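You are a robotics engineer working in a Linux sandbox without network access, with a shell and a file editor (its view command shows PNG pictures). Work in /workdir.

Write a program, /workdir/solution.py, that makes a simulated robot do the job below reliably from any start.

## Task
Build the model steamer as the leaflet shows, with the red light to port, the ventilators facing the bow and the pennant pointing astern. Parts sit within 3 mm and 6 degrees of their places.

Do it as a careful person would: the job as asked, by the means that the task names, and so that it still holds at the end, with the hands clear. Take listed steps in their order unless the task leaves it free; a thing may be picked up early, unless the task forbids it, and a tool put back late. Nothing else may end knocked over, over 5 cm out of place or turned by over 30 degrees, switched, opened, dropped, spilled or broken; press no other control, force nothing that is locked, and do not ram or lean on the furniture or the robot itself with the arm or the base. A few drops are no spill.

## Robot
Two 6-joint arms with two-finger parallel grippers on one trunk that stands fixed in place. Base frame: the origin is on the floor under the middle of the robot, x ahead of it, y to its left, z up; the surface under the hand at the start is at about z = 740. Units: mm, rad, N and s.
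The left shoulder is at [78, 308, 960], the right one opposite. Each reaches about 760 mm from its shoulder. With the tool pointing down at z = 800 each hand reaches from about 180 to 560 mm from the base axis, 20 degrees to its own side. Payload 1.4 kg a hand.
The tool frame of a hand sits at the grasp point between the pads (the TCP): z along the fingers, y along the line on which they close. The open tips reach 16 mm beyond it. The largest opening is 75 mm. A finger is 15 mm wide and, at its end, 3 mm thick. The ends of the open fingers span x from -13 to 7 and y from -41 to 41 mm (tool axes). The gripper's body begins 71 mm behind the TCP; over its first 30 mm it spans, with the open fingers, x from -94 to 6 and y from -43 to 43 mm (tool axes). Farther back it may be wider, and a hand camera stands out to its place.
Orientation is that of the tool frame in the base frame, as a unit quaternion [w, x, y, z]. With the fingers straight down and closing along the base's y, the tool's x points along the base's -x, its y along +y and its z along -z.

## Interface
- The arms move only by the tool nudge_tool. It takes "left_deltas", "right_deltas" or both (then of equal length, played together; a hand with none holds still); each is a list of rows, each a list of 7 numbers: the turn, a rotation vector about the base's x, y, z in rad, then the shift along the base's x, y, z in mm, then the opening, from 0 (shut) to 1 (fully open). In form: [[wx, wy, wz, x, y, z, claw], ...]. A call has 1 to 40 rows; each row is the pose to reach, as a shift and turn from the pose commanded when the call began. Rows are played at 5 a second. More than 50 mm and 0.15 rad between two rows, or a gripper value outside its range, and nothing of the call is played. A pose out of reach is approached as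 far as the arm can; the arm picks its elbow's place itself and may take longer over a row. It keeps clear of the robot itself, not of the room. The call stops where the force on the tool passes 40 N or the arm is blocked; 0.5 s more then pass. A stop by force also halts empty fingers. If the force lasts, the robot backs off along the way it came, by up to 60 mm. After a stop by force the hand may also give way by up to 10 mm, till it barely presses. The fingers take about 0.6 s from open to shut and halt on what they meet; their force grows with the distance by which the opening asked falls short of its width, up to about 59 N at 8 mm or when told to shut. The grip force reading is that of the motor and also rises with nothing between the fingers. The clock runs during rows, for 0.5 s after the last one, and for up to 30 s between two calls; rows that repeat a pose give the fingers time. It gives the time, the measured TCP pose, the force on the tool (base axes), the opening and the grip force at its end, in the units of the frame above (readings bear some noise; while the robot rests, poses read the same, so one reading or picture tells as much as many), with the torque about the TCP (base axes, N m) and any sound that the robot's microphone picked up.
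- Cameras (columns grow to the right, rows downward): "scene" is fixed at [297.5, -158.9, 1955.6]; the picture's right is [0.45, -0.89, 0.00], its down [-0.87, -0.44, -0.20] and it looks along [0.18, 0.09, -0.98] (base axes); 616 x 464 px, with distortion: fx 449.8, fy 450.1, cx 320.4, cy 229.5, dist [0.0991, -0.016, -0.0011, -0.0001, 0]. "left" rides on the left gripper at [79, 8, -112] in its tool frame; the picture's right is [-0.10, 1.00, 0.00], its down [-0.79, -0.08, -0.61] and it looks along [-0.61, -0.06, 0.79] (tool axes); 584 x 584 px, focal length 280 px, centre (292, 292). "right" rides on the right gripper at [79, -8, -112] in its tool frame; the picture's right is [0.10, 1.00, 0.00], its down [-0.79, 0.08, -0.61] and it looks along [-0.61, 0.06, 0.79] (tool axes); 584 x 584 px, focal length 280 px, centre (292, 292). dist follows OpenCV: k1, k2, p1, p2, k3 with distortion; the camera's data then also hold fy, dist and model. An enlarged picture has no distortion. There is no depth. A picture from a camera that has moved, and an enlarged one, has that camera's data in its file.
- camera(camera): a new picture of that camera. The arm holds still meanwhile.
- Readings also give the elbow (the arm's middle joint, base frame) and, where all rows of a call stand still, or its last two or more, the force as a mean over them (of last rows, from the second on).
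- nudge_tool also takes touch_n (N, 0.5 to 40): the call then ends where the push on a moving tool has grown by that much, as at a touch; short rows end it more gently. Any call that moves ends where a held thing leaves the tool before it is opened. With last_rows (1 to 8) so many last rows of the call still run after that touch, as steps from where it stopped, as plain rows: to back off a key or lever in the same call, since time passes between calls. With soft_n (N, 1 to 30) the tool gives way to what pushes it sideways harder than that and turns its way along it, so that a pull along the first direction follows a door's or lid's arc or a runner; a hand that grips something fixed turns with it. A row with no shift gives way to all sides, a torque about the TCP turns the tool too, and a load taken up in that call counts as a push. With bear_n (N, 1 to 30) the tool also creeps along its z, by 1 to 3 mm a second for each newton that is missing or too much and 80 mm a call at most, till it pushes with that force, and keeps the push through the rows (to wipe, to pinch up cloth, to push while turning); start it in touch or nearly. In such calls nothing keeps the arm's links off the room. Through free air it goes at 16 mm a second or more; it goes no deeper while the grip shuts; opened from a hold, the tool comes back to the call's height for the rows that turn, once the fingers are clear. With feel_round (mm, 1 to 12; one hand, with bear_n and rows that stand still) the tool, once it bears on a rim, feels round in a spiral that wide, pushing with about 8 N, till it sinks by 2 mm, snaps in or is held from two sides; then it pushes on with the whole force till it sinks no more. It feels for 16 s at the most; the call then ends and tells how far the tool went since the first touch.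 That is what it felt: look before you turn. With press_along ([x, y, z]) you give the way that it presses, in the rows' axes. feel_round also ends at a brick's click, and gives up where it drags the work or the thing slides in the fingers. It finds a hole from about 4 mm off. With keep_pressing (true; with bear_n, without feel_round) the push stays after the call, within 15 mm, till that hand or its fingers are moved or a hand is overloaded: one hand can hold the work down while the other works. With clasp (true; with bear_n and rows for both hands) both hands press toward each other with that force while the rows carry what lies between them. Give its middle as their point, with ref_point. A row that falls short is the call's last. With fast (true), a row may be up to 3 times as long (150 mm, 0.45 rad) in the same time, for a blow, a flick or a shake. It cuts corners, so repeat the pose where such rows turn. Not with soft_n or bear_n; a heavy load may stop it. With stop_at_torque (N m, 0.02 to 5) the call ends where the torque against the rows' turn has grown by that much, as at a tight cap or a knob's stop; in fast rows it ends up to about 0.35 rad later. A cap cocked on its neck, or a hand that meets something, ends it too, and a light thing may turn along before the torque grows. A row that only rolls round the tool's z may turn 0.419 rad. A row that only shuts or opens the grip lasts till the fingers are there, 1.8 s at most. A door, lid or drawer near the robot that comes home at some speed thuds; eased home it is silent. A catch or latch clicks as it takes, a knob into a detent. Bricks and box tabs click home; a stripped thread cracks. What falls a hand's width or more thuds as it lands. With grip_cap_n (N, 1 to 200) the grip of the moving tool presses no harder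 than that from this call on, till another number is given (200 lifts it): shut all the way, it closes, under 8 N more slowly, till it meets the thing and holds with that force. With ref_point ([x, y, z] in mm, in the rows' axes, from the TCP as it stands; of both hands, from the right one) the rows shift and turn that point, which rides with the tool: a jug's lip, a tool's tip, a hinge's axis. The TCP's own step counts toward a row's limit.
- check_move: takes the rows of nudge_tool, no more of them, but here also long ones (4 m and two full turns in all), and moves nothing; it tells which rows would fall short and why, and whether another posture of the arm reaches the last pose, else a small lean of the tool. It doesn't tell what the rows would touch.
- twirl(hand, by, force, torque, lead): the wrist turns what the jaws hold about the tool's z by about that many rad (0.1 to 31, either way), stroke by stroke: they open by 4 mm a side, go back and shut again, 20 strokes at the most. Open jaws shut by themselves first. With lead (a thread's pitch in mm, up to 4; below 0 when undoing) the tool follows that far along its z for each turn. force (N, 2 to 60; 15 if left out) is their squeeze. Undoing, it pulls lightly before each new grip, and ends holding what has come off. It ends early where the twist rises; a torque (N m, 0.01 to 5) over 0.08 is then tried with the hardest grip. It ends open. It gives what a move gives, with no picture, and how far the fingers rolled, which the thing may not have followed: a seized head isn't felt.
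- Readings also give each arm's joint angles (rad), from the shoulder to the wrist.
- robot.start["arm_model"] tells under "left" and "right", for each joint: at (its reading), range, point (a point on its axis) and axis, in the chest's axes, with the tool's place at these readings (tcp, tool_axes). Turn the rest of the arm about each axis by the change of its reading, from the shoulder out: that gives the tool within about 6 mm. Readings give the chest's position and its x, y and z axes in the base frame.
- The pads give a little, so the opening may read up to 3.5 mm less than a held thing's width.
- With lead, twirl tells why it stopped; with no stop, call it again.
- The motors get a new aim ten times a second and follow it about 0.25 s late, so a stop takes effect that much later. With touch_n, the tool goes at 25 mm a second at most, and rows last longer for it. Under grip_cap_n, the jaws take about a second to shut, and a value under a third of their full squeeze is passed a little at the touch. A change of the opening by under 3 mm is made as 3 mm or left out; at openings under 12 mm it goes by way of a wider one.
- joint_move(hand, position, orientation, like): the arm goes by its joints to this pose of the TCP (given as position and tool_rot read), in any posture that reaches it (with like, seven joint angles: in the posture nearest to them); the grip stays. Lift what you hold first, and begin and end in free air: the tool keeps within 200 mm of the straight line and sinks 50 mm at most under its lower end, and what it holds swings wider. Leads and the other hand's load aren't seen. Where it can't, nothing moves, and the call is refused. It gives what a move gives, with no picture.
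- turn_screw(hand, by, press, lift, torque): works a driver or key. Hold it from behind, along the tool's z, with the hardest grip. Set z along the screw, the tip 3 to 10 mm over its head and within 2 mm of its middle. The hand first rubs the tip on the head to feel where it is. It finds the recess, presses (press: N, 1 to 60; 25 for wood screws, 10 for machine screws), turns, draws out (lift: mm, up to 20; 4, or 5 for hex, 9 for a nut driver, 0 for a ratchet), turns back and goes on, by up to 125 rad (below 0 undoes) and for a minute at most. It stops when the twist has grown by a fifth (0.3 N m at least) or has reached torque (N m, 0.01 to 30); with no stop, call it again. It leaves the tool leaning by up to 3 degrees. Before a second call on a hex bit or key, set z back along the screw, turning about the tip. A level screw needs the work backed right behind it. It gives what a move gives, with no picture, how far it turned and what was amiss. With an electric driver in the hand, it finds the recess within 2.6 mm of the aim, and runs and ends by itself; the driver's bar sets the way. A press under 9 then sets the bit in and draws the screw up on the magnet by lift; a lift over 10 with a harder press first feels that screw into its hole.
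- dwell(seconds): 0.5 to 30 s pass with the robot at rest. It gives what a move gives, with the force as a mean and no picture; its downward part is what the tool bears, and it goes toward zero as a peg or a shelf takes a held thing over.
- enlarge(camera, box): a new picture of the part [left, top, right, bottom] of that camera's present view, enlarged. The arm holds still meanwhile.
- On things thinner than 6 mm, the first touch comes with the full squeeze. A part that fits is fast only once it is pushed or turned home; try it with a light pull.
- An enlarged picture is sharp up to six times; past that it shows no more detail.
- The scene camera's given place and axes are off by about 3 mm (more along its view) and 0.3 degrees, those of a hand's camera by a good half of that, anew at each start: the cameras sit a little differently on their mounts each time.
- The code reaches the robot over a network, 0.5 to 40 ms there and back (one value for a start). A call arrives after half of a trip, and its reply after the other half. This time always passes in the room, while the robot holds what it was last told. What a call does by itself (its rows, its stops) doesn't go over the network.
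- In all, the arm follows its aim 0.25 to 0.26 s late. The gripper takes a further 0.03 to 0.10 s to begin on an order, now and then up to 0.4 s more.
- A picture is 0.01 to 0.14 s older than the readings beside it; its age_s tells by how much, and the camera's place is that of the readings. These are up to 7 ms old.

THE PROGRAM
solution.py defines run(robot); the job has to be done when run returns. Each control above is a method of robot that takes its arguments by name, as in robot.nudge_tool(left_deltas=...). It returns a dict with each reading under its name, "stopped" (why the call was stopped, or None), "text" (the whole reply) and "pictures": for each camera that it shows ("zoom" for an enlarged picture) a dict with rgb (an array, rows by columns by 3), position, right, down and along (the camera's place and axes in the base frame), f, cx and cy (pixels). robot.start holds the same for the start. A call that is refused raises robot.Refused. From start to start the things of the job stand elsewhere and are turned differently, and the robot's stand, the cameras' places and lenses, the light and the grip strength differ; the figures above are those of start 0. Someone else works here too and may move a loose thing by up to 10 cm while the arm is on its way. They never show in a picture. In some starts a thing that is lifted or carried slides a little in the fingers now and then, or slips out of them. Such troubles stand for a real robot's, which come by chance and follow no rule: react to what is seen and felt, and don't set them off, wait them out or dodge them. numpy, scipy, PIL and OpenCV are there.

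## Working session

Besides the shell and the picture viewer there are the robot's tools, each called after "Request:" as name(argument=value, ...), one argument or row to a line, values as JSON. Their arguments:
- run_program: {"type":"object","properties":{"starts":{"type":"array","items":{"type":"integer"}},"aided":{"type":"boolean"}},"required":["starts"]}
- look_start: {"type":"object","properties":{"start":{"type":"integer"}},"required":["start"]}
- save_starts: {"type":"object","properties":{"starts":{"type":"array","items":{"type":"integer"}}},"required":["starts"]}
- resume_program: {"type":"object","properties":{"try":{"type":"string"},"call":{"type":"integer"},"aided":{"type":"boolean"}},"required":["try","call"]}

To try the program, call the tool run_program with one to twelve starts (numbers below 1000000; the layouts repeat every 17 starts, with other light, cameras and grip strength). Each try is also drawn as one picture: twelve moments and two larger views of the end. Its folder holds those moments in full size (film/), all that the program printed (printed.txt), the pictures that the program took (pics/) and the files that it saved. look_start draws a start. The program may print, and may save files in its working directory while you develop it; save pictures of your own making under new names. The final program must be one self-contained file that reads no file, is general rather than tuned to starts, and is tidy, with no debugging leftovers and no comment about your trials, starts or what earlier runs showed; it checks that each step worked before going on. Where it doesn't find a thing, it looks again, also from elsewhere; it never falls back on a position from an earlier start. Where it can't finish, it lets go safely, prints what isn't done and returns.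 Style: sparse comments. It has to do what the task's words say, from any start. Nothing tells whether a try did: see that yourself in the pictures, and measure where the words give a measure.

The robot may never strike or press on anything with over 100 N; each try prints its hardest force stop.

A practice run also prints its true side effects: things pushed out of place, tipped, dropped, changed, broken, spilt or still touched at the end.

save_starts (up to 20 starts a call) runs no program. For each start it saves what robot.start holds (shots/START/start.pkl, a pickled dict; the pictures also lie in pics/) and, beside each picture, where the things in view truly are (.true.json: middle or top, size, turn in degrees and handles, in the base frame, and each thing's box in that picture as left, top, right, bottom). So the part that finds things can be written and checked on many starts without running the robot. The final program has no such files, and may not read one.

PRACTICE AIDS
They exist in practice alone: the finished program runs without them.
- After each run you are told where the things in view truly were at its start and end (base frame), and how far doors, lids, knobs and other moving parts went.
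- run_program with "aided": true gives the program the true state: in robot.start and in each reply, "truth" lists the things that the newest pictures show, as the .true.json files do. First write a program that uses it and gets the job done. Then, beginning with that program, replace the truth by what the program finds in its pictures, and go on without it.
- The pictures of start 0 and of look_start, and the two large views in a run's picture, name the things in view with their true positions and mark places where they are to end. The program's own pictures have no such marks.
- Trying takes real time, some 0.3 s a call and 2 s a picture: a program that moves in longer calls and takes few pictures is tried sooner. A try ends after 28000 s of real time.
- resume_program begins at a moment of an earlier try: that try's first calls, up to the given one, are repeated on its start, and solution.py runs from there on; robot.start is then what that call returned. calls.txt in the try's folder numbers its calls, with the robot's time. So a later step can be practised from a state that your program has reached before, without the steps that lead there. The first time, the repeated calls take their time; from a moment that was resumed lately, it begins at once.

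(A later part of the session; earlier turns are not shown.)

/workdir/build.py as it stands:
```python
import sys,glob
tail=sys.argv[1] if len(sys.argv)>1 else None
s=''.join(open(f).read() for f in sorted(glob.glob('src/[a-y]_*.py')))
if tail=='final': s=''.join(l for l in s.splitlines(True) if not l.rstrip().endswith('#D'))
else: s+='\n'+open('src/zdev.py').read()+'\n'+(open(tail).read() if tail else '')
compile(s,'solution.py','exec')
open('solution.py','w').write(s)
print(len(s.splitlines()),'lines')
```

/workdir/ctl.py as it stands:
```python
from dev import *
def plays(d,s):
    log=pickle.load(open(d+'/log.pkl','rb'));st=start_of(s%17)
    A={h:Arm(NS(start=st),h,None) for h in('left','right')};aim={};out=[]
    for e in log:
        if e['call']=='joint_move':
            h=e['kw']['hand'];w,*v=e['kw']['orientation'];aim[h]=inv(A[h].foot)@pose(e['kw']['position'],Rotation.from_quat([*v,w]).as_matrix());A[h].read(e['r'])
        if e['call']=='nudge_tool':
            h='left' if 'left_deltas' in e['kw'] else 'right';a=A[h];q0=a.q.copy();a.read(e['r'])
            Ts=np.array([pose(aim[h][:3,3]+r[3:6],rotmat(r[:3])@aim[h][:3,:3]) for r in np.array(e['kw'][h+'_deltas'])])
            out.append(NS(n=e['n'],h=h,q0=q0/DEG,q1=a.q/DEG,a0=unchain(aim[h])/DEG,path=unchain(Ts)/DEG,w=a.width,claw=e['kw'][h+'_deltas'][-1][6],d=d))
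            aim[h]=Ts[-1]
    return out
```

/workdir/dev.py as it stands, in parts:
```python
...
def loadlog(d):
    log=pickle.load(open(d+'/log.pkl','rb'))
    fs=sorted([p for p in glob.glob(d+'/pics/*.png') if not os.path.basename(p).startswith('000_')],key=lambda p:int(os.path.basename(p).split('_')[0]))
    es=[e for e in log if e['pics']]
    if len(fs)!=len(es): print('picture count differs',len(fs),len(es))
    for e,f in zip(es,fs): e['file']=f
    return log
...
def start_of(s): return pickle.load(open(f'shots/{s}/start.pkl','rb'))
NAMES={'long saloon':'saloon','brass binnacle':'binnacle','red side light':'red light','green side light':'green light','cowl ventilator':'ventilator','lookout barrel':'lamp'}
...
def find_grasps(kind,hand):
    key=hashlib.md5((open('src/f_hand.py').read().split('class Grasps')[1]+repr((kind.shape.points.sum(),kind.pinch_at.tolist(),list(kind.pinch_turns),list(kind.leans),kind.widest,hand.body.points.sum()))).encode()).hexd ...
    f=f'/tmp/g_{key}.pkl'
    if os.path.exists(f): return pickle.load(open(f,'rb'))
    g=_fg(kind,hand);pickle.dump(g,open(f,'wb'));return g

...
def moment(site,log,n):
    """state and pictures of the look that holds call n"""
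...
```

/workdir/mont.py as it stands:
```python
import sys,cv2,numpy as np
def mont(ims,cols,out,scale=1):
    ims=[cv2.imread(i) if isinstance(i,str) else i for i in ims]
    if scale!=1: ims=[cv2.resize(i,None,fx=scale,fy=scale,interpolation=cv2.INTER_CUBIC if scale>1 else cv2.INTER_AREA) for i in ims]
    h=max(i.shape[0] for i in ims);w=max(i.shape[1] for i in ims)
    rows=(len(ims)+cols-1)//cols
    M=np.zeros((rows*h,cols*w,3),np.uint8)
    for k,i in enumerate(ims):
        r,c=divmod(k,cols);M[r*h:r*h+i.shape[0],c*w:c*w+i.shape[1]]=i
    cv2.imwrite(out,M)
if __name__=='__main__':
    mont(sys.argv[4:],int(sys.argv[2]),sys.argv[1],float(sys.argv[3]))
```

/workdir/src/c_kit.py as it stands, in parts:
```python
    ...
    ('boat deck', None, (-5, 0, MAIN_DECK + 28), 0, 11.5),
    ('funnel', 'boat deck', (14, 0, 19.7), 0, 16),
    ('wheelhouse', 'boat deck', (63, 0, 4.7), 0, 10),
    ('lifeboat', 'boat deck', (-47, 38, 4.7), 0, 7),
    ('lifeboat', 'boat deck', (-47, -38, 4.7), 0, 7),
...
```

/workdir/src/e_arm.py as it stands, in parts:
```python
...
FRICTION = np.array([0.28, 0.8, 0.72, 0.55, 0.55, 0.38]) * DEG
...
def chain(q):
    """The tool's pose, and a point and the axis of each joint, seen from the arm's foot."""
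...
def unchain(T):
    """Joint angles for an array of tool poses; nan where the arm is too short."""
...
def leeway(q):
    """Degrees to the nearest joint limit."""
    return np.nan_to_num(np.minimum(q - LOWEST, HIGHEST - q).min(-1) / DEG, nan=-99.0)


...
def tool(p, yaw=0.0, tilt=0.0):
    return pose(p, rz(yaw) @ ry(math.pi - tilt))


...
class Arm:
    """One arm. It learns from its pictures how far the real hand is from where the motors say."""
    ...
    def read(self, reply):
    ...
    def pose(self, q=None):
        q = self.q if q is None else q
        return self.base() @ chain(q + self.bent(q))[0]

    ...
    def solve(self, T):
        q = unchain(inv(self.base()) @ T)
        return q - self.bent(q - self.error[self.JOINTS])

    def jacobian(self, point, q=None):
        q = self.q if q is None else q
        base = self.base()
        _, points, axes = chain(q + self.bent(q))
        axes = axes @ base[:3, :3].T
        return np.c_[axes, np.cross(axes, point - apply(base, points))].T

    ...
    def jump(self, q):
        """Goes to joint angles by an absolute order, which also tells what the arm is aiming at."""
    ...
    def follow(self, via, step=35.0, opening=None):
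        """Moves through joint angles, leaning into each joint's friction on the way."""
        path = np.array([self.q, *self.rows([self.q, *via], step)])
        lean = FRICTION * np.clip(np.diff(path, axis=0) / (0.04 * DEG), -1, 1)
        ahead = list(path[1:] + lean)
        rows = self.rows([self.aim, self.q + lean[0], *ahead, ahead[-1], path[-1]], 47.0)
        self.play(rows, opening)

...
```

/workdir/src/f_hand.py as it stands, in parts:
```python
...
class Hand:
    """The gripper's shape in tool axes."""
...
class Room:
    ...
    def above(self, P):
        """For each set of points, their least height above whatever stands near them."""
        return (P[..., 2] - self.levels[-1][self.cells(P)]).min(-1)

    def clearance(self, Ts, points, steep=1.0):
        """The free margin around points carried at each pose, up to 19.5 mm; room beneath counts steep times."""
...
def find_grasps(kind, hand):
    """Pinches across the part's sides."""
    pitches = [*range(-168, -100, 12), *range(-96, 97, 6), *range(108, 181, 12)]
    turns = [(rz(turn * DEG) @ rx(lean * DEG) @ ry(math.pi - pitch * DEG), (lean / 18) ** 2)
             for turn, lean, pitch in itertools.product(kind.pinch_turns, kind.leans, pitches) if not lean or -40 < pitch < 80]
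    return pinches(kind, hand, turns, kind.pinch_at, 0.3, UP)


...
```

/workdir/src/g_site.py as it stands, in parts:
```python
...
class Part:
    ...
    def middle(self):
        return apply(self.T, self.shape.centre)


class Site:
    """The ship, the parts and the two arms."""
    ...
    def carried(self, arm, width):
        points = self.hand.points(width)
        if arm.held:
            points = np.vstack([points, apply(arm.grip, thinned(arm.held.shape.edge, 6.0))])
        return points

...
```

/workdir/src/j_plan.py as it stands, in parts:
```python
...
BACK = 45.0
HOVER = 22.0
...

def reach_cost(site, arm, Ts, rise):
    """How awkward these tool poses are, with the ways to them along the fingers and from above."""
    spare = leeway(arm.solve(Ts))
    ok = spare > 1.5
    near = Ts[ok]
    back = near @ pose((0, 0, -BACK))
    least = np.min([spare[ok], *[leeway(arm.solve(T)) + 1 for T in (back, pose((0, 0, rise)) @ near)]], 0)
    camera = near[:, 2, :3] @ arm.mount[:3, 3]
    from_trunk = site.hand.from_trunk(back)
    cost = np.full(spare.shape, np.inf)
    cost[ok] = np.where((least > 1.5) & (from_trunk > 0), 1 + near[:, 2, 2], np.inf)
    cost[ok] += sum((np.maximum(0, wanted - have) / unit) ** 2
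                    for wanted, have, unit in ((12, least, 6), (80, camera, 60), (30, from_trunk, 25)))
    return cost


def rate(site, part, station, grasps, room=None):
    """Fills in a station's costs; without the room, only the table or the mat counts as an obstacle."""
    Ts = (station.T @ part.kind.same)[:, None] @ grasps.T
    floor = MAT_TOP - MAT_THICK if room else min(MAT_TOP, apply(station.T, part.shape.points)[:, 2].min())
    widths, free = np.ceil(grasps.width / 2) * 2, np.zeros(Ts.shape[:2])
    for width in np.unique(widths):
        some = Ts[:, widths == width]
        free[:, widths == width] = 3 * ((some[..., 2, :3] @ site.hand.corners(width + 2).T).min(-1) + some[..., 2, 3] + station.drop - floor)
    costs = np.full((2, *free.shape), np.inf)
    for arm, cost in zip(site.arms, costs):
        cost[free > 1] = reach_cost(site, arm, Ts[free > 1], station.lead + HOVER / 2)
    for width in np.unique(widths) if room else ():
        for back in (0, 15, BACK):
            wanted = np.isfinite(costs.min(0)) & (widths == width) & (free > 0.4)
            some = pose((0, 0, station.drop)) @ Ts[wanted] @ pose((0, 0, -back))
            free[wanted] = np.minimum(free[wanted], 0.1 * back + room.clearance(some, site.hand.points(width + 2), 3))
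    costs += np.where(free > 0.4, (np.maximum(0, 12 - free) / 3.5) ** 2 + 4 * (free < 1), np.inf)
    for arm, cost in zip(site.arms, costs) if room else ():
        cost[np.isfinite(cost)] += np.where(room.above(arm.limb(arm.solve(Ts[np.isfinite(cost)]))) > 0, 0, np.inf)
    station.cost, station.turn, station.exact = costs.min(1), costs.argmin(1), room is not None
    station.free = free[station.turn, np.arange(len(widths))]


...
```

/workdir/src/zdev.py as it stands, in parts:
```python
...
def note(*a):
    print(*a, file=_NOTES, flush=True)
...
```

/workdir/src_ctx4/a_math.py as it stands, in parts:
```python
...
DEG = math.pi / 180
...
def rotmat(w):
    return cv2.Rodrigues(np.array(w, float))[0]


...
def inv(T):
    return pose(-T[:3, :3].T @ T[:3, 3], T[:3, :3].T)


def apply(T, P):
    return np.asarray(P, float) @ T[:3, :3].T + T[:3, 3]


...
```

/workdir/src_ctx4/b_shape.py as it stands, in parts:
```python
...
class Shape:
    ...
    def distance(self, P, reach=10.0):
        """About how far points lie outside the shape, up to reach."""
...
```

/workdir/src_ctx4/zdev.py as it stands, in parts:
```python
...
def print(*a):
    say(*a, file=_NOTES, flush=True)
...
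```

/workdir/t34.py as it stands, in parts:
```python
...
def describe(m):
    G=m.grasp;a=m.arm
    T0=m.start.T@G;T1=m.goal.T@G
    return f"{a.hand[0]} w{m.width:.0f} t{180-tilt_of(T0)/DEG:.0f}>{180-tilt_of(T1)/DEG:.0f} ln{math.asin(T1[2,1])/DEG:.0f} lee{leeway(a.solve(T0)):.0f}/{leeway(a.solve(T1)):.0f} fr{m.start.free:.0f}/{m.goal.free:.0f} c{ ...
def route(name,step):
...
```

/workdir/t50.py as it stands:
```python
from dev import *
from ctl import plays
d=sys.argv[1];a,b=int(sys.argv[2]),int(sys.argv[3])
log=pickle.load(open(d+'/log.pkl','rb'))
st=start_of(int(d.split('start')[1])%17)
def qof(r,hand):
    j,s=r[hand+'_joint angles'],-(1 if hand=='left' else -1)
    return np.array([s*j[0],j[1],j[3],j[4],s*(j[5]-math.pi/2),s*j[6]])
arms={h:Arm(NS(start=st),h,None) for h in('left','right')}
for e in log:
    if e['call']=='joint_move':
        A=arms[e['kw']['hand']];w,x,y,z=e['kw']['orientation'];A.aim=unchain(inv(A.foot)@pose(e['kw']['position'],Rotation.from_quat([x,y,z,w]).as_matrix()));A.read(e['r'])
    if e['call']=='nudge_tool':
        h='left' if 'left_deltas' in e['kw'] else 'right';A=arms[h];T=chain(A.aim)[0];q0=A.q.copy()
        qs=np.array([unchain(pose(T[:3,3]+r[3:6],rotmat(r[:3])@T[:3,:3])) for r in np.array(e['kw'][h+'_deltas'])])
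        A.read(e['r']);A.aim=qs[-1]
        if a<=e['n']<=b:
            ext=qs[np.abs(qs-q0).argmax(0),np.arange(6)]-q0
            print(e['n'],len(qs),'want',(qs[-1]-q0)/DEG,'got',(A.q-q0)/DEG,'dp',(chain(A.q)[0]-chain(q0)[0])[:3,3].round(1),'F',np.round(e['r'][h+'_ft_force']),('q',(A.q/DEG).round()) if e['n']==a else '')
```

View /workdir/v/m.png

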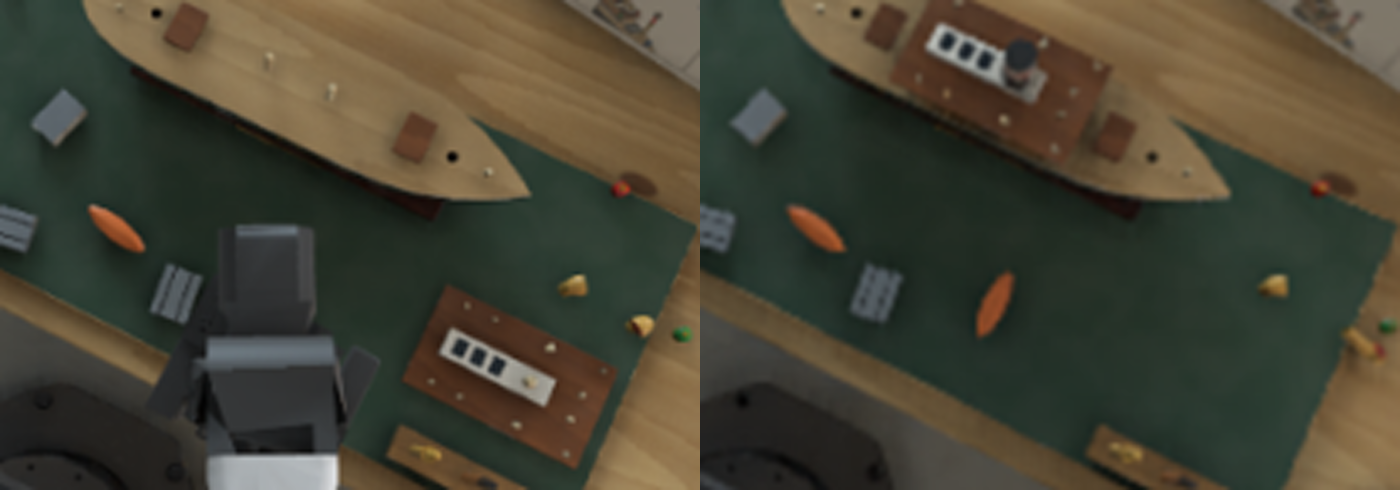

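```bash
cd /workdir; export OMP_NUM_THREADS=1; cat t44.py; python3 - <<'E'
from dev import *
log=loadlog('runs/014_start0')
print([(e['n'],e['call'][0]) for e in log if e['pics'] and 370<e['n']<440])
es={e['n']:e for e in log if e['pics']}
ns=[n for n in es if 390<n<416]
ims=[(255*(cv2.imread(es[n]['file'])/255.)**.6).astype('u1')[::-1,::-1] for n in (395,396,412,413) if n in es]
print(len(ims))
cv2.imwrite('v/m.png',np.hstack([cv2.resize(i,(480,480)) for i in ims]))
E
```

```text
from dev import *
d=sys.argv[1];log=loadlog(d);ns=[int(a) for a in sys.argv[3:]]
es=[e for e in log if e['pics'] and e['pics']!=['left'] and e['pics']!=['right']]
ims=[]
for n in ns:
    e=min(es,key=lambda e:abs(e['n']-n));im=cv2.imread(e['file']);im=(255*(im/255.)**.75).astype('u1')[::-1,::-1].copy();cv2.putText(im,str(e['n']),(5,25),0,.8,(0,255,255),2);ims.append(im)
mont(ims,3,'v/m.png',float(sys.argv[2]))
[(374, 'c'), (375, 'e'), (377, 'c'), (378, 'e'), (380, 'c'), (381, 'e'), (393, 'e'), (395, 'c'), (396, 'e'), (412, 'e'), (414, 'c'), (415, 'e'), (429, 'e'), (432, 'c'), (433, 'e'), (439, 'c')]
3
```

View /workdir/v/m.png

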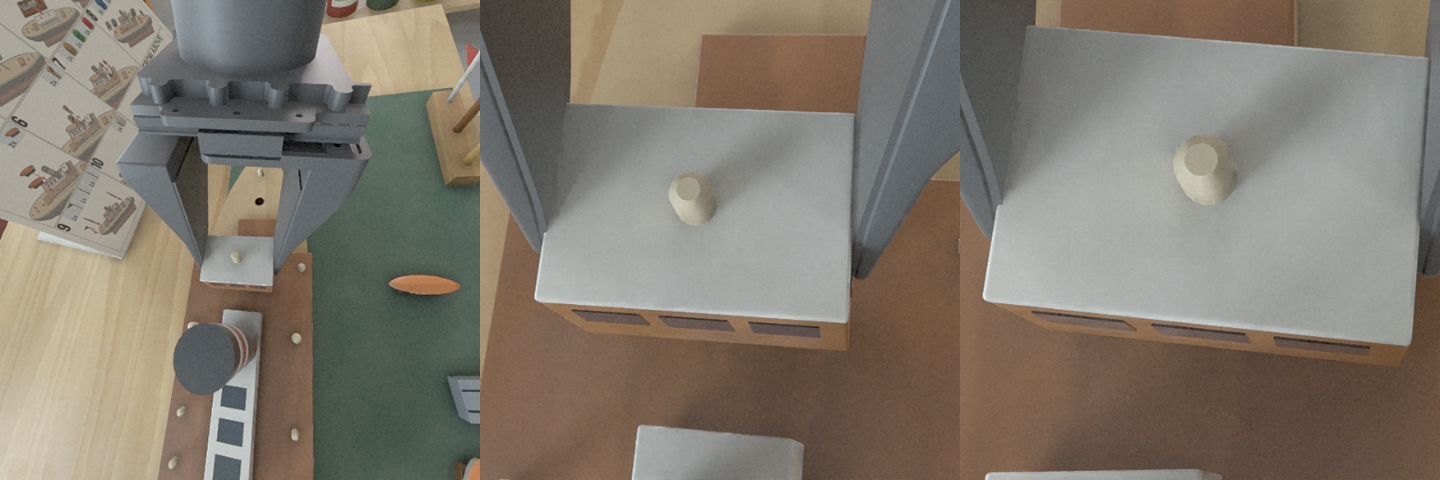

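```bash
cd /workdir; cp -r src src_ctx5; cat > x4.py <<'E'
def main(robot):
    hand=Hand();arms=[Arm(robot,h,hand) for h in('left','right')];out=[]
    for arm in arms:
        arm.jump(arm.q)
        arm.follow([unchain(inv(arm.foot)@tool((180,560*arm.side,1040),62*DEG*arm.side,15*DEG))])
    arm=arms[0];rng=np.random.default_rng(int(abs(robot.start['left_position'][0])*10))
    for q3 in (32,45,65):
        q0=np.array([-10,70-q3*.62,q3,80-q3*.25,15,20])*DEG
        arm.follow([q0])
        for k in range(36):
            b=arm.q.copy();a0=arm.aim-b
            w=rng.uniform(-1,1,6)*.5*DEG*(rng.random(6)<.5)
            a=np.sign(w)*FRICTION*rng.uniform(.7,1.3)+w
            t=robot.t
            try: arm.jump(b+a)
            except robot.Refused as e: note('refused',e);continue
            mid=arm.q-b;dt=robot.t-t
            if k%4==0: arm.read(robot.dwell(seconds=1.5))
            out.append((q3,a0,a,mid,arm.q-b,dt))
    pickle.dump(out,open('out.pkl','wb'))
E
python3 build.py x4.py
```

```text
2263 lines
```

Request:
run_program(
  starts=[0,1,2],
  aided=true,
)

```text
start 0: the program ran to its end; ended at 153 s after 142 calls; force stops 0; side effects: none; picture: runs/015_start0/film.png
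truly, at the start (base frame, mm): long saloon middle [384.0, 247.0, 764.0], turned 47.0 degrees; boat deck middle [440.0, -360.0, 768.0], turned -90.0 degrees; wheelhouse middle [539.0, 388.0, 759.0], turned 3.0 degrees; stern cabin middle [466.0, 117.0, 761.0], turned 74.0 degrees; funnel middle [626.0, 358.0, 774.0], turned -105.0 degrees; brass binnacle middle [561.0, 220.0, 760.0], turned 176.0 degrees; capstan middle [641.0, 214.0, 759.0], turned 83.0 degrees; red side light middle [640.0, -380.0, 759.0], turned -72.0 degrees; cowl ventilator middle [534.0, -374.0, 772.0], turned -53.0 degrees; lifeboat middle [396.0, 19.0, 761.0], turned -101.0 degrees; hatch cover middle [353.0, 111.0, 758.0], turned 10.0 degrees; green side light middle [545.0, -484.0, 749.0], turned 107.0 degrees; cowl ventilator middle [531.0, -442.0, 772.0], turned 147.0 degrees; lifeboat middle [408.0, -158.0, 761.0], turned -180.0 degrees; hatch cover middle [368.0, -57.0, 758.0], turned -83.0 degrees; foremast middle [340.0, -310.0, 826.0], turned -90.0 degrees
truly, at the end (base frame, mm): long saloon middle [384.0, 247.0, 764.0], turned 47.0 degrees; boat deck middle [440.0, -360.0, 768.0], turned -90.0 degrees; wheelhouse middle [539.0, 388.0, 759.0], turned 3.0 degrees; stern cabin middle [466.0, 117.0, 761.0], turned 74.0 degrees; funnel middle [626.0, 358.0, 774.0], turned -105.0 degrees; capstan middle [641.0, 214.0, 759.0], turned 83.0 degrees; red side light middle [640.0, -380.0, 759.0], turned -72.0 degrees; cowl ventilator middle [534.0, -374.0, 772.0], turned -53.0 degrees; lifeboat middle [396.0, 19.0, 761.0], turned -101.0 degrees; hatch cover middle [353.0, 111.0, 758.0], turned 10.0 degrees; green side light middle [545.0, -484.0, 749.0], turned 107.0 degrees; cowl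 ventilator middle [531.0, -442.0, 772.0], turned 147.0 degrees; lifeboat middle [408.0, -158.0, 761.0], turned -180.0 degrees; hatch cover middle [368.0, -57.0, 758.0], turned -83.0 degrees; foremast middle [340.0, -310.0, 826.0], turned -90.0 degrees; mainmast middle [340.0, -360.0, 822.0], turned -90.0 degrees
calls 142 pics 0 t 152.6 cpu 0

start 1: the program ran to its end; ended at 150 s after 142 calls; force stops 0; side effects: none; picture: runs/015_start1/film.png
truly, at the start (base frame, mm): long saloon middle [360.0, 255.0, 764.0], turned -90.0 degrees; boat deck middle [440.0, -310.0, 768.0], turned -90.0 degrees; wheelhouse middle [400.0, 397.0, 759.0], turned -159.0 degrees; stern cabin middle [445.0, 235.0, 761.0], turned -90.0 degrees; funnel middle [633.0, 397.0, 774.0], turned -130.0 degrees; brass binnacle middle [319.0, 86.0, 760.0], turned 112.0 degrees; capstan middle [466.0, 167.0, 759.0], turned -66.0 degrees; red side light middle [446.0, -136.0, 759.0], turned 146.0 degrees; cowl ventilator middle [587.0, -303.0, 772.0], turned 96.0 degrees; lifeboat middle [380.0, 133.0, 761.0], turned -52.0 degrees; hatch cover middle [468.0, -82.0, 758.0], turned -69.0 degrees; green side light middle [565.0, -456.0, 749.0], turned 94.0 degrees; cowl ventilator middle [597.0, -373.0, 772.0], turned 1.0 degrees; lifeboat middle [380.0, 40.0, 761.0], turned 102.0 degrees; hatch cover middle [324.0, -94.0, 758.0], turned -39.0 degrees; foremast middle [340.0, -260.0, 826.0], turned -90.0 degrees
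truly, at the end (base frame, mm): long saloon middle [360.0, 255.0, 764.0], turned -90.0 degrees; boat deck middle [440.0, -310.0, 768.0], turned -90.0 degrees; wheelhouse middle [400.0, 397.0, 759.0], turned -159.0 degrees; stern cabin middle [445.0, 235.0, 761.0], turned -90.0 degrees; funnel middle [633.0, 397.0, 774.0], turned -130.0 degrees; brass binnacle middle [319.0, 86.0, 760.0], turned 112.0 degrees; capstan middle [466.0, 167.0, 759.0], turned -66.0 degrees; red side light middle [446.0, -136.0, 759.0], turned 146.0 degrees; cowl ventilator middle [587.0, -303.0, 772.0], turned 96.0 degrees; lifeboat middle [380.0, 133.0, 761.0], turned -52.0 degrees; hatch cover middle [468.0, -82.0, 758.0], turned -69.0 degrees; green side light middle [565.0, -456.0, 749.0], turned 94.0 degrees; cowl ventilator middle [597.0, -373.0, 772.0], turned 1.0 degrees; lifeboat middle [380.0, 40.0, 761.0], turned 102.0 degrees; hatch cover middle [324.0, -94.0, 758.0], turned -39.0 degrees; foremast middle [340.0, -260.0, 826.0], turned -90.0 degrees
calls 142 pics 0 t 150.2 cpu 0

start 2: the program ran to its end; ended at 153 s after 142 calls; force stops 0; side effects: none; picture: runs/015_start2/film.png
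truly, at the start (base frame, mm): long saloon middle [360.0, 255.0, 764.0], turned -90.0 degrees; boat deck middle [452.0, -382.0, 768.0], turned -83.0 degrees; wheelhouse middle [475.0, 325.0, 769.0], turned 153.0 degrees; stern cabin middle [449.0, -104.0, 761.0], turned 73.0 degrees; funnel middle [631.0, 337.0, 784.0], turned -50.0 degrees; capstan middle [551.0, 234.0, 759.0], turned 46.0 degrees; red side light middle [591.0, -283.0, 759.0], turned -145.0 degrees; cowl ventilator middle [537.0, -305.0, 772.0], turned 180.0 degrees; lifeboat middle [366.0, -102.0, 761.0], turned 63.0 degrees; hatch cover middle [441.0, -205.0, 758.0], turned 72.0 degrees; green side light middle [337.0, -483.0, 749.0], turned -36.0 degrees; cowl ventilator middle [581.0, -361.0, 772.0], turned 97.0 degrees; lifeboat middle [355.0, 0.0, 761.0], turned -90.0 degrees; hatch cover middle [380.0, 113.0, 758.0], turned -59.0 degrees; foremast middle [340.0, -260.0, 826.0], turned -90.0 degrees; mainmast middle [340.0, -310.0, 822.0], turned -90.0 degrees
truly, at the end (base frame, mm): long saloon middle [360.0, 255.0, 764.0], turned -90.0 degrees; boat deck middle [452.0, -382.0, 768.0], turned -83.0 degrees; wheelhouse middle [475.0, 325.0, 769.0], turned 153.0 degrees; stern cabin middle [449.0, -104.0, 761.0], turned 73.0 degrees; funnel middle [631.0, 337.0, 784.0], turned -50.0 degrees; capstan middle [551.0, 234.0, 759.0], turned 46.0 degrees; red side light middle [591.0, -283.0, 759.0], turned -145.0 degrees; cowl ventilator middle [537.0, -305.0, 772.0], turned 180.0 degrees; lifeboat middle [366.0, -102.0, 761.0], turned 63.0 degrees; hatch cover middle [441.0, -205.0, 758.0], turned 72.0 degrees; green side light middle [337.0, -483.0, 749.0], turned -36.0 degrees; cowl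 ventilator middle [581.0, -361.0, 772.0], turned 97.0 degrees; lifeboat middle [355.0, 0.0, 761.0], turned -90.0 degrees; hatch cover middle [380.0, 113.0, 758.0], turned -59.0 degrees; foremast middle [340.0, -260.0, 826.0], turned -90.0 degrees; mainmast middle [340.0, -310.0, 822.0], turned -90.0 degrees
calls 142 pics 0 t 153.0 cpu 0
```

```bash
cd /workdir; cat > t51.py <<'E'
import pickle,numpy as np,sys
np.set_printoptions(suppress=True,precision=2,linewidth=200)
D=np.pi/180
o=[(s,)+t for s in range(3) for t in pickle.load(open(f'runs/015_start{s}/out.pkl','rb'))]
for t in o[:12]: print(t[1],'a',t[3]/D,'got',t[4]/D,'drift',np.abs(t[5]-t[4]).max().round(4)/D if 1 else 0,round(t[6],2))
for q3 in (32,45,65):
    A=np.array([t[3] for t in o if t[1]==q3])/D;G=np.array([t[4] for t in o if t[1]==q3])/D
    print(q3,'idle rms',np.array([np.sqrt((G[A[:,j]==0,j]**2).mean()) for j in range(6)]))
    for j in range(6):
        m=(A[:,j]!=0)&(np.abs(G[:,j])>.05);a=np.abs(A[m,j]);g=G[m,j]*np.sign(A[m,j])
        p=np.polyfit(a,g,1);print('  j',j+1,m.sum(),(A[:,j]!=0).sum(),'slope',p[0].round(2),'dead',(-p[1]/p[0]).round(2),'res',(g-np.polyval(p,a)).std().round(3),'| a-g',(a-g).mean().round(2),(a-g).std().round(3),'signed',(A[m,j]-G[m,j]-np.sign(A[m,j])*(a-g).mean()).mean().round(2))
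E
python3 t51.py; cat runs/015_start0/notes.txt | head -3
```

```text
32 a [-0.63  0.    0.63 -0.74 -0.86  0.  ] got [-0.31 -0.04  1.26 -1.04 -0.51 -0.08] drift 0.03437746770784939 0.7
32 a [-0.54  1.49  1.32 -1.02  0.    0.  ] got [-0.23  0.59  0.92 -0.69  0.1   0.06] drift 0.0 0.7
32 a [ 0.    0.    0.    0.   -0.92 -0.62] got [ 0.11 -0.17  0.11  0.09 -0.34 -0.36] drift 0.0 0.8
32 a [ 0.    0.    0.    0.    0.   -0.67] got [ 0.08  0.16  0.09  0.01  0.12 -0.3 ] drift 0.0 0.7
32 a [ 0.   -0.64  0.   -0.63  0.47  0.55] got [-0.04 -0.1   0.51 -0.8   0.02  0.2 ] drift 0.02291831180523293 0.8
32 a [ 0.    0.    0.   -1.05  0.    0.  ] got [-0.05 -0.08  0.28 -0.48 -0.1  -0.01] drift 0.0 0.7
32 a [ 0.   -1.14 -0.91  0.56  0.88 -0.36] got [-0.01 -0.3  -1.11  0.61  0.48 -0.06] drift 0.0 0.8
32 a [ 0.    0.    0.96 -0.99  0.    0.52] got [ 0.05  0.49  0.67 -0.67 -0.12  0.3 ] drift 0.0 0.7
32 a [-0.64 -0.98  0.   -0.59 -1.    0.  ] got [-0.28 -0.63  1.33 -1.04 -0.43 -0.03] drift 0.03437746770784939 0.8
32 a [ 0.    0.    0.    0.    0.   -0.72] got [-0.    0.04 -0.03 -0.   -0.1  -0.32] drift 0.0 0.8
32 a [0.57 0.   0.   0.   0.   0.  ] got [ 0.35 -0.1   0.14 -0.09  0.06  0.15] drift 0.0 0.7
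32 a [-0.29 -0.76  0.   -0.58  0.    0.  ] got [-0.23 -0.11  0.51 -0.93  0.   -0.05] drift 0.0 0.7
32 idle rms [0.07 0.13 0.48 0.29 0.07 0.06]
  j 1 46 47 slope 0.52 dead -0.05 res 0.057 | a-g 0.22 0.095 signed -0.02
  j 2 41 48 slope 0.52 dead 0.49 res 0.219 | a-g 0.76 0.237 signed -0.02
  j 3 44 45 slope 0.66 dead -0.35 res 0.551 | a-g 0.1 0.554 signed -0.02
  j 4 54 55 slope 0.37 dead -0.81 res 0.317 | a-g 0.19 0.339 signed -0.0
  j 5 55 57 slope 0.87 dead 0.37 res 0.127 | a-g 0.43 0.129 signed -0.02
  j 6 59 63 slope 0.66 dead 0.23 res 0.107 | a-g 0.36 0.118 signed -0.02
45 idle rms [0.08 0.07 0.24 0.22 0.07 0.05]
  j 1 55 56 slope 0.76 dead 0.14 res 0.068 | a-g 0.23 0.077 signed 0.01
  j 2 42 58 slope 0.46 dead 0.56 res 0.182 | a-g 0.85 0.201 signed -0.06
  j 3 44 45 slope 0.86 dead 0.07 res 0.52 | a-g 0.19 0.521 signed -0.17
  j 4 39 44 slope 0.42 dead -0.3 res 0.224 | a-g 0.33 0.242 signed -0.01
  j 5 57 59 slope 0.67 dead 0.24 res 0.128 | a-g 0.44 0.139 signed 0.01
  j 6 52 60 slope 0.8 dead 0.26 res 0.129 | a-g 0.33 0.132 signed -0.02
65 idle rms [0.08 0.06 0.08 0.11 0.06 0.05]
  j 1 58 59 slope 0.73 dead 0.1 res 0.069 | a-g 0.22 0.08 signed 0.01
  j 2 50 56 slope 0.36 dead 0.45 res 0.152 | a-g 0.87 0.2 signed -0.08
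  j 3 57 59 slope 0.74 dead 0.19 res 0.297 | a-g 0.39 0.301 signed -0.13
  j 4 60 62 slope 0.51 dead 0.02 res 0.201 | a-g 0.4 0.217 signed 0.03
  j 5 51 53 slope 0.76 dead 0.32 res 0.131 | a-g 0.44 0.139 signed 0.03
  j 6 48 51 slope 0.82 dead 0.26 res 0.093 | a-g 0.33 0.097 signed 0.01
```

```bash
cd /workdir; export OMP_NUM_THREADS=1; cat > t52.py <<'E'
"events: parts that moved while not held"
import pickle,numpy as np,sys,math
for d in sys.argv[1:]:
  log=pickle.load(open(d+'/log.pkl','rb'))
  known=[];prev={}
  for e in log:
    if e['call']=='mark' or 'truth' not in e['r']: continue
    r=e['r'];now=[]
    for t in r['truth']:
        c=np.array(t['centre'],float);same=[k for k in known if k['name']==t['name'] and not any(k is n for n in now)]
        k=min(same,key=lambda k:math.dist(k['c'],c),default=None)
        twin=t['name'] in('lifeboat','hatch cover','cowl ventilator')
        near=[h for h in('left','right') if math.dist(r[h+'_position'],c)<75 and r[h+'_grasp_force']>3]
        if k is None or (twin and len([k for k in known if k['name']==t['name']])<2 and math.dist(k['c'],c)>25 and not near and not k['held']):
            k=dict(name=t['name'],c=c,tilt=t['tilt'],held=False,n=e['n']);known.append(k)
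        elif not near and not k['held'] and (math.dist(k['c'],c)>4 or abs(k['tilt']-t['tilt'])>8):
            print(d[-7:],k['n'],'-',e['n'],t['name'],k['c'],'->',c,'tilt',t['tilt'])
        k.update(c=c,tilt=t['tilt'],held=bool(near),n=e['n']);now.append(k)
E
python3 t52.py runs/014_start0 | head -30
```

```text
Traceback (most recent call last):
  File "/workdir/t52.py", line 13, in <module>
    near=[h for h in('left','right') if math.dist(r[h+'_position'],c)<75 and r[h+'_grasp_force']>3]
                                                  ~^^^^^^^^^^^^^^^
KeyError: 'left_position'
```

```bash
cd /workdir; export OMP_NUM_THREADS=1; sed -i "s/r=e\['r'\];now=\[\]/prev.update(e['r']);r=prev;now=[]/; s/if math.dist(r\[h+'_position'\],c)<75/if h+'_position' in r and math.dist(r[h+'_position'],c)<75/" t52.py; python3 t52.py runs/014_start0 | head -30; python3 - <<'E'
import pickle
log=pickle.load(open('/workdir/runs/014_start0/log.pkl','rb'))
for e in log[100:104]:
    if e['call']!='mark': print(e['call'],[k for k in e['r'] if k!='truth'],len(e['r'].get('truth',[])))
E
```

```text
_start0 296 - 297 green side light [ 545. -484.  749.] -> [ 553. -487.  749.] tilt 0
_start0 296 - 297 cowl ventilator [ 531. -442.  772.] -> [ 527. -473.  752.] tilt 111
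_start0 400 - 401 long saloon [580. -75. 849.] -> [586. -75. 849.] tilt 0
_start0 720 - 721 lifeboat [614. -24. 884.] -> [608. -22. 877.] tilt 78
_start0 1289 - 1290 funnel [587. -89. 917.] -> [591. -89. 919.] tilt 4
_start0 1290 - 1291 funnel [591. -89. 919.] -> [587. -89. 917.] tilt 0
_start0 1436 - 1437 funnel [588. -89. 917.] -> [584. -90. 919.] tilt 4
_start0 1437 - 1438 funnel [584. -90. 919.] -> [588. -89. 917.] tilt 0
_start0 1466 - 1467 funnel [588. -90. 917.] -> [584. -90. 919.] tilt 4
_start0 1467 - 1468 funnel [584. -90. 919.] -> [588. -90. 917.] tilt 0
_start0 3883 - 3884 hatch cover [ 412. -233.  758.] -> [ 407. -232.  758.] tilt 0
nudge_tool ['stopped', 't', 'left_position', 'left_tool_rot', 'left_ft_force', 'left_torque', 'left_grip_width', 'left_grasp_force', 'left_joint angles', 'left_elbow', 'right_position', 'right_tool_rot', 'right_ft_force', 'right_torque', 'right_grip_width', 'right_grasp_force', 'right_joint angles', 'right_elbow', "right joints allow a turn about the tool's z of", 'chest position', 'chest axes'] 16
nudge_tool ['stopped', 't', 'left_position', 'left_tool_rot', 'left_ft_force', 'left_torque', 'left_grip_width', 'left_grasp_force', 'left_joint angles', 'left_elbow', 'right_position', 'right_tool_rot', 'right_ft_force', 'right_torque', 'right_grip_width', 'right_grasp_force', 'right_joint angles', 'right_elbow', "right joints allow a turn about the tool's z of", 'chest position', 'chest axes'] 16
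nudge_tool ['stopped', 't', 'left_position', 'left_tool_rot', 'left_ft_force', 'left_torque', 'left_grip_width', 'left_grasp_force', 'left_joint angles', 'left_elbow', 'right_position', 'right_tool_rot', 'right_ft_force', 'right_torque', 'right_grip_width', 'right_grasp_force', 'right_joint angles', 'right_elbow', "right joints allow a turn about the tool's z of", 'chest position', 'chest axes'] 16
nudge_tool ['stopped', 't', 'left_position', 'left_tool_rot', 'left_ft_force', 'left_torque', 'left_grip_width', 'left_grasp_force', 'left_joint angles', 'left_elbow', 'right_position', 'right_tool_rot', 'right_ft_force', 'right_torque', 'right_grip_width', 'right_grasp_force', 'right_joint angles', 'right_elbow', "right joints allow a turn about the tool's z of", 'chest position', 'chest axes'] 16
```

```bash
cd /workdir; export OMP_NUM_THREADS=1; python3 t50.py runs/014_start0 292 299 | cut -c1-200; python3 - <<'E'
from dev import *
log=loadlog('runs/014_start0')
site=Site(NS(start=start_of(0)))
arm,pics=moment(site,log,294)
print([(p.name,p.middle().round()) for p in site.parts if 'vent' in p.name or 'green' in p.name], arm.held.name)
for e in log:
    if e['call']!='mark' and 293<e['n']<299: print(e['n'],e['call'],e['r'].get('right_position'),e['r'].get('right_tool_rot'))
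es=[e for e in log if e['pics'] and 296<e['n']<300]
ims=[(255*(cv2.imread(e['file'])/255.)**.6).astype('u1')[::-1,::-1] for e in es]
cv2.imwrite('v/m.png',np.hstack([cv2.resize(i,(560,560)) for i in ims]))
E
```

```text
292 40 want [-45.96 -20.15 -15.69   3.39 -60.2  195.98] got [-45.61 -18.86 -16.62   4.36 -59.38 195.47] dp [ 111.1 -134.5  237.2] F [-8.  1. -4.] ('q', array([  5.,  50.,  30.,  79., -29.,  94.]))
293 6 want [-0.07 11.91  1.65 -1.53 -0.26  0.13] got [ 0.06 14.14 -2.84  0.91  0.07  0.17] dp [   9.8    1.2 -113.1] F [8. 2. 1.] 
297 20 want [-56.68 -21.54  72.69 -46.32  -0.32   3.63] got [-56.53 -20.91  73.57 -46.4   -0.5    3.69] dp [-180.  -405.6 -140.7] F [-0.  1. -2.] 
[('ventilator', array([ 534., -376.,  772.])), ('ventilator', array([ 531., -443.,  772.])), ('green light', array([ 544., -486.,  750.]))] wheelhouse
294 camera None None
295 enlarge None None
296 joint_move [583.6, -137.1, 931.2] [-0.146, 0.667, 0.698, 0.214]
297 nudge_tool [403.6, -542.7, 790.5] [-0.086, 0.932, 0.257, 0.24]
298 camera None None
```

View /workdir/v/m.png

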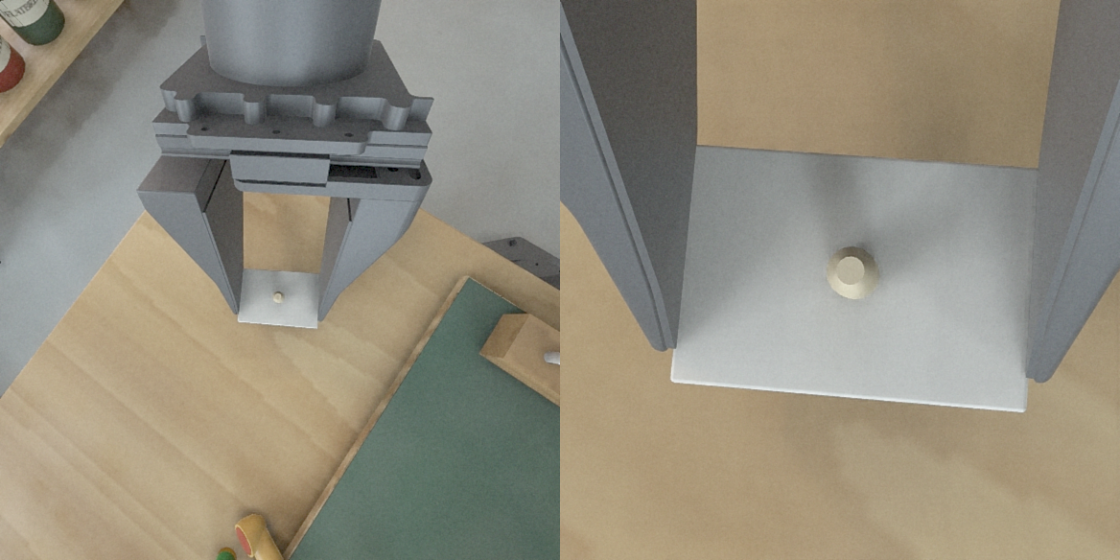

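```bash
cd /workdir; export OMP_NUM_THREADS=1; python3 - <<'E'
from dev import *
log=loadlog('runs/014_start0')
site=Site(NS(start=start_of(0)))
arm,pics=moment(site,log,294)
es={e['n']:e for e in log if e['call']!='mark'}
e=es[296];w,x,y,z=e['kw']['orientation'];q0=unchain(inv(arm.foot)@pose(e['kw']['position'],Rotation.from_quat([x,y,z,w]).as_matrix()))
T=chain(q0)[0];qs=np.array([unchain(pose(T[:3,3]+r[3:6],rotmat(r[:3])@T[:3,:3])) for r in np.array(es[297]['kw']['right_deltas'])])
room=site.room();pts=site.carried(arm,arm.width)
v=[p for p in site.parts if 'vent' in p.name][1];print(v.middle())
for q in qs:
    T=arm.pose(q);P=apply(T,pts);d=v.shape.distance(apply(inv(v.T),P),100);i=d.argmin()
    print((q/DEG).round(),T[:3,3].round(),room.clearance(T[None],pts),d[i].round(),pts[i].round(),P[:,2].min().round())
print(es[297]['r']['t']-es[296]['r']['t'])
E
```

```text
[ 530.79 -443.29  772.19]
[  5.  63.  28.  80. -29.  94.] [ 579. -140.  942.] [19.5] 100.0 [-23.  22.  -7.] 905.0
[  5.  60.  28.  80. -29.  94.] [ 579. -139.  974.] [19.5] 100.0 [-23.  22.  -7.] 936.0
[  5.  56.  28.  80. -29.  94.] [ 577. -139. 1006.] [19.5] 100.0 [-23.  22.  -7.] 967.0
[  0.  55.  34.  76. -29.  95.] [ 588. -179.  990.] [19.5] 100.0 [-23.  22.  -7.] 951.0
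[ -4.  54.  39.  73. -29.  95.] [ 595. -218.  975.] [19.5] 100.0 [-23.  22.  -7.] 937.0
[ -8.  53.  44.  69. -29.  95.] [ 597. -257.  960.] [19.5] 100.0 [-23.  22.  -7.] 922.0
[-12.  52.  50.  66. -29.  96.] [ 594. -295.  945.] [19.5] 100.0 [-23.  22.  -7.] 908.0
[-16.  51.  55.  63. -29.  96.] [ 588. -333.  930.] [19.5] 100.0 [-23.  22.  -7.] 893.0
[-20.  50.  60.  60. -29.  96.] [ 579. -369.  915.] [19.5] 100.0 [-23.  22.  -7.] 878.0
[-24.  49.  65.  56. -29.  96.] [ 565. -403.  900.] [19.5] 76.0 [-28. -25.  22.] 863.0
[-28.  48.  70.  53. -30.  97.] [ 548. -435.  885.] [19.5] 55.0 [-29. -22.  22.] 848.0
[-32.  47.  75.  50. -30.  97.] [ 528. -465.  871.] [19.5] 41.0 [ -3. -17.  38.] 833.0
[-36.  46.  81.  46. -30.  97.] [ 506. -491.  856.] [19.5] 41.0 [ -3. -17.  38.] 819.0
[-40.  45.  86.  43. -30.  97.] [ 481. -515.  843.] [19.5] 60.0 [ -2. -26.  35.] 805.0
[-44.  44.  91.  40. -30.  98.] [ 454. -535.  829.] [19.5] 89.0 [ -2. -26.  35.] 791.0
[-48.  43.  96.  36. -30.  98.] [ 426. -551.  817.] [19.5] 100.0 [-23.  22.  -7.] 778.0
[-52.  42. 101.  33. -30.  98.] [ 397. -564.  805.] [19.5] 100.0 [-23.  22.  -7.] 766.0
[-52.  42. 101.  34. -29.  98.] [ 398. -562.  801.] [19.5] 100.0 [-23.  22.  -7.] 762.0
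[-52.  42. 101.  34. -29.  98.] [ 398. -562.  801.] [19.5] 100.0 [-23.  22.  -7.] 762.0
[-52.  42. 101.  34. -29.  98.] [ 398. -562.  801.] [19.5] 100.0 [-23.  22.  -7.] 762.0
4.600000000000023
```

```bash
cd /workdir; export OMP_NUM_THREADS=1 OPENBLAS_NUM_THREADS=1; python3 - <<'E'
s=open('src/j_plan.py').read()
old=s[s.index('def reach_cost'):s.index('def rate(')]
new='''def reach_cost(site, arm, Ts, station):
    """How awkward these tool poses are, with the ways to them along the fingers and from above."""
    spare = leeway(arm.solve(Ts))
    ok = spare > 1.5
    near = Ts[ok]
    back, raised = near @ pose((0, 0, -BACK)), arm.solve(pose((0, 0, station.lead + HOVER / 2)) @ near)
    least = np.min([spare[ok], leeway(arm.solve(back)) + 1, leeway(raised) + 1], 0)
    camera = near[:, 2, :3] @ arm.mount[:3, 3]
    from_trunk = site.hand.from_trunk(back)
    cost = np.full(spare.shape, np.inf)
    cost[ok] = np.where((least > 1.5) & (from_trunk > 0), 1 + near[:, 2, 2], np.inf)
    wishes = ((12, least, 6), (80, camera, 60), (30, from_trunk, 25), (66, np.nan_to_num(raised[:, 2]) / DEG, 10 if station.lead > 5 else 24))
    cost[ok] += sum((np.maximum(0, wanted - have) / unit) ** 2 for wanted, have, unit in wishes)
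    return cost


'''
s=s.replace(old,new).replace("reach_cost(site, arm, Ts[free > 1], station.lead + HOVER / 2)","reach_cost(site, arm, Ts[free > 1], station)")
open('src/j_plan.py','w').write(s)
s=open('src/f_hand.py').read()
s=s.replace("(lean / 18) ** 2)","abs(lean) / 4 + (lean / 14) ** 2)")
open('src/f_hand.py','w').write(s)
s=open('src/c_kit.py').read()
a="    ('funnel', 'boat deck', (14, 0, 19.7), 0, 16),\n";b="    ('wheelhouse', 'boat deck', (63, 0, 4.7), 0, 10),\n"
s=s.replace(a+b,b+a)
open('src/c_kit.py','w').write(s)
s=open('t34.py').read()
s=s.replace("lee{leeway(a.solve(T0)):.0f}/{leeway(a.solve(T1)):.0f}","e{a.solve(T0)[2]/DEG:.0f}/{a.solve(T1)[2]/DEG:.0f}")
open('t34.py','w').write(s)
E
(python3 t34.py -1 0 > o1.txt &  python3 t34.py -1 8 > o2.txt; wait); cut -c1-200 o1.txt o2.txt
```

```text
START 0
 saloon         2s r w59 t43>43 ln-12 e64/64 fr15/20 c8
 boat deck     13s r w10 t36>36 ln0 e124/67 fr12/20 c2
 wheelhouse     2s l w30 t18>18 ln0 e64/81 fr20/20 c6 ->[-105. -120.    0.]t0 | r w30 t36>36 ln0 e96/73 fr12/20 c1
 funnel         1s l w26 t60>60 ln0 e80/68 fr20/20 c6
 lifeboat       3s l w20 t52>52 ln24 e130/50 fr16/8 c18
 lifeboat       0s r w66 t42>42 ln0 e116/76 fr18/12 c4
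 ventilator    10s r w19 t54>54 ln0 e107/66 fr20/3 c12
 ventilator     0s r w15 t36>36 ln0 e95/78 fr20/12 c2
 red light      1s r w13 t36>36 ln0 e68/58 fr19/2 c13
 green light    0s r w13 t36>36 ln0 e78/89 fr11/8 c3
 binnacle       1s l w15 t12>12 ln0 e65/73 fr13/13 c7 ->[ -60. -165.    0.]t0 | r w15 t36>36 ln0 e109/70 fr9/12 c2
 capstan        1s l w22 t30>30 ln0 e55/69 fr16/17 c7 ->[  45. -240.    0.]t0 | r w22 t24>24 ln0 e134/67 fr20/20 c1
 hatch cover    3s l w35 t36>36 ln-6 e127/64 fr10/3 c11
 hatch cover    0s r w47 t31>31 ln6 e124/51 fr11/12 c6
 stern cabin    2s l w28 t36>36 ln0 e118/72 fr20/20 c1
 foremast       0s r w10 t48>48 ln0 e115/66 fr20/20 c1
 mainmast       0s r w10 t48>48 ln0 e138/60 fr20/20 c4
 flagstaff      4s r w6 t24>24 ln0 e97/143 fr20/20 c18 ->[ 230. -240.    0.]t0 | l w6 t54>54 ln0 e60/83 fr13/3 c12
 lamp           1s l w18 t36>36 ln0 e54/77 fr12/13 c8 ->[  15. -225.    0.]t0 | r w18 t36>36 ln0 e137/74 fr13/20 c2
  moves 24 44s
START 8
 saloon         3s l w60 t35>35 ln-18 e115/43 fr6/20 c26
 boat deck     13s r w10 t60>60 ln0 e116/60 fr12/20 c7
 wheelhouse     2s l w30 t6>6 ln0 e84/72 fr20/20 c9 ->[-105. -210.    0.]t0 | r w30 t54>54 ln0 e81/66 fr20/20 c5
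 funnel         0s l w26 t54>54 ln0 e103/61 fr20/20 c6
 lifeboat       3s l w65 t54>54 ln-8 e81/63 fr8/2 c20
 lifeboat       0s l w66 t42>42 ln0 e70/69 fr18/12 c4
 ventilator    20s r w18 t30>30 ln0 e55/53 fr20/12 c26 ->[150. -20.  85.]t0 | r w19 t72>72 ln0 e111/59 fr20/4 c16
 ventilator     0s r w15 t54>54 ln0 e68/69 fr20/12 c5
 red light      2s r w14 t8>90 ln-11 e118/33 fr2/2 c45
 green light    0s r w13 t42>42 ln0 e75/69 fr11/8 c4
 binnacle       3s l w20 t48>3 ln-1 e49/70 fr10/12 c23 ->[  53. -247.    7.]t90 | r w15 t2>90 ln0 e85/105 fr9/12 c9
 capstan        0s r w22 t54>54 ln0 e39/71 fr14/20 c7
 hatch cover    0s l w35 t36>36 ln-6 e120/61 fr10/4 c9
 hatch cover    0s r w34 t0>0 ln0 e93/76 fr12/20 c14 ->[ 195. -120.    0.]t0 | r w35 t42>42 ln6 e71/64 fr14/4 c10
 stern cabin    0s l w28 t36>36 ln0 e121/65 fr20/20 c2
 foremast       0s r w7 t48>48 ln0 e111/67 fr20/20 c4
 mainmast       0s l w10 t48>48 ln0 e60/73 fr20/20 c4
 flagstaff      0s r w6 t18>18 ln0 e97/118 fr20/20 c17 ->[ 230. -240.    0.]t0 | l w6 t60>60 ln0 e83/90 fr20/4 c11
 lamp           0s l w18 t48>48 ln0 e54/71 fr12/20 c13 ->[ 150. -120.    0.]t0 | r w18 t48>48 ln0 e118/69 fr20/20 c5
  moves 25 49s
```

```bash
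cd /workdir; export OMP_NUM_THREADS=1; cat > t53.py <<'E'
from dev import *
log=[e for e in pickle.load(open('runs/014_start0/log.pkl','rb')) if e['call']!='mark']
st=start_of(0);arms={h:Arm(NS(start=st),h,None) for h in('left','right')}
rows=[];prev=None;snap=None
for e in log:
    if e.get('snap'): snap=e['snap']
    if e['call']!='nudge_tool' or snap is None: continue
    h='left' if 'left_deltas' in e['kw'] else 'right';A=arms[h];A.read(e['r']);d=snap['arms'][h=='right']
    if d['held'] is None or e['r'][h+'_grasp_force']<20: prev=None;continue
    A.error=d['error'].copy();name=snap['parts'][d['held']][0];mid=A.pose()[:3,3]
    ts=[t for t in e['r']['truth'] if NAMES.get(t['name'],t['name'])==name and math.dist(t['centre'],mid)<40]
    if not ts: prev=None;continue
    c=np.array(ts[0]['centre'])
    if prev and prev[0]==h: rows.append((e['n'],h,A.q-prev[1],c-prev[2],A.jacobian(c)[3:],len(e['kw'][h+'_deltas']),A.q.copy()))
    prev=(h,A.q.copy(),c)
for h in('left','right'):
  for lo,hi in((0,.1),(.1,.2),(.2,.4),(.4,1),(1,3)):
    R=[r for r in rows if r[1]==h and lo<=abs(r[2][0])/DEG<hi and np.abs(r[2]).max()<5*DEG and r[5]<8]
    if len(R)<8: continue
    X=np.vstack([r[4]*r[2] for r in R]);y=np.concatenate([r[3] for r in R])
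    X=np.c_[X[:,0],X[:,1:4].sum(1),X[:,4:]]
    g=np.linalg.lstsq(X,y,rcond=None)[0];print(h,lo,hi,len(R),'gains j1,j234,j5,j6',g,'res',(y-X@g).reshape(-1,3).std(0),'raw',(y-X.sum(1)).reshape(-1,3).std(0))
E
python3 t53.py
```

```text
left 0 0.1 1024 gains j1,j234,j5,j6 [0.12 0.88 0.77 0.83] res [1.32 1.53 1.72] raw [1.38 1.6  1.74]
left 0.1 0.2 149 gains j1,j234,j5,j6 [0.25 0.79 0.41 1.15] res [1.69 2.69 2.09] raw [1.92 2.85 2.3 ]
left 0.2 0.4 43 gains j1,j234,j5,j6 [0.31 0.87 0.51 0.61] res [2.08 2.09 4.05] raw [2.4  2.42 4.06]
left 0.4 1 21 gains j1,j234,j5,j6 [0.58 0.89 0.82 0.3 ] res [1.35 1.2  3.04] raw [1.81 2.01 3.07]
right 0 0.1 646 gains j1,j234,j5,j6 [0.21 0.86 1.01 0.28] res [1.01 0.47 1.6 ] raw [1.04 0.58 1.7 ]
right 0.1 0.2 122 gains j1,j234,j5,j6 [ 0.19  0.98  0.78 -0.68] res [1.03 0.68 1.19] raw [1.4  1.15 1.24]
right 0.2 0.4 33 gains j1,j234,j5,j6 [0.54 1.04 0.95 2.3 ] res [2.39 3.3  2.24] raw [2.57 3.44 2.15]
```

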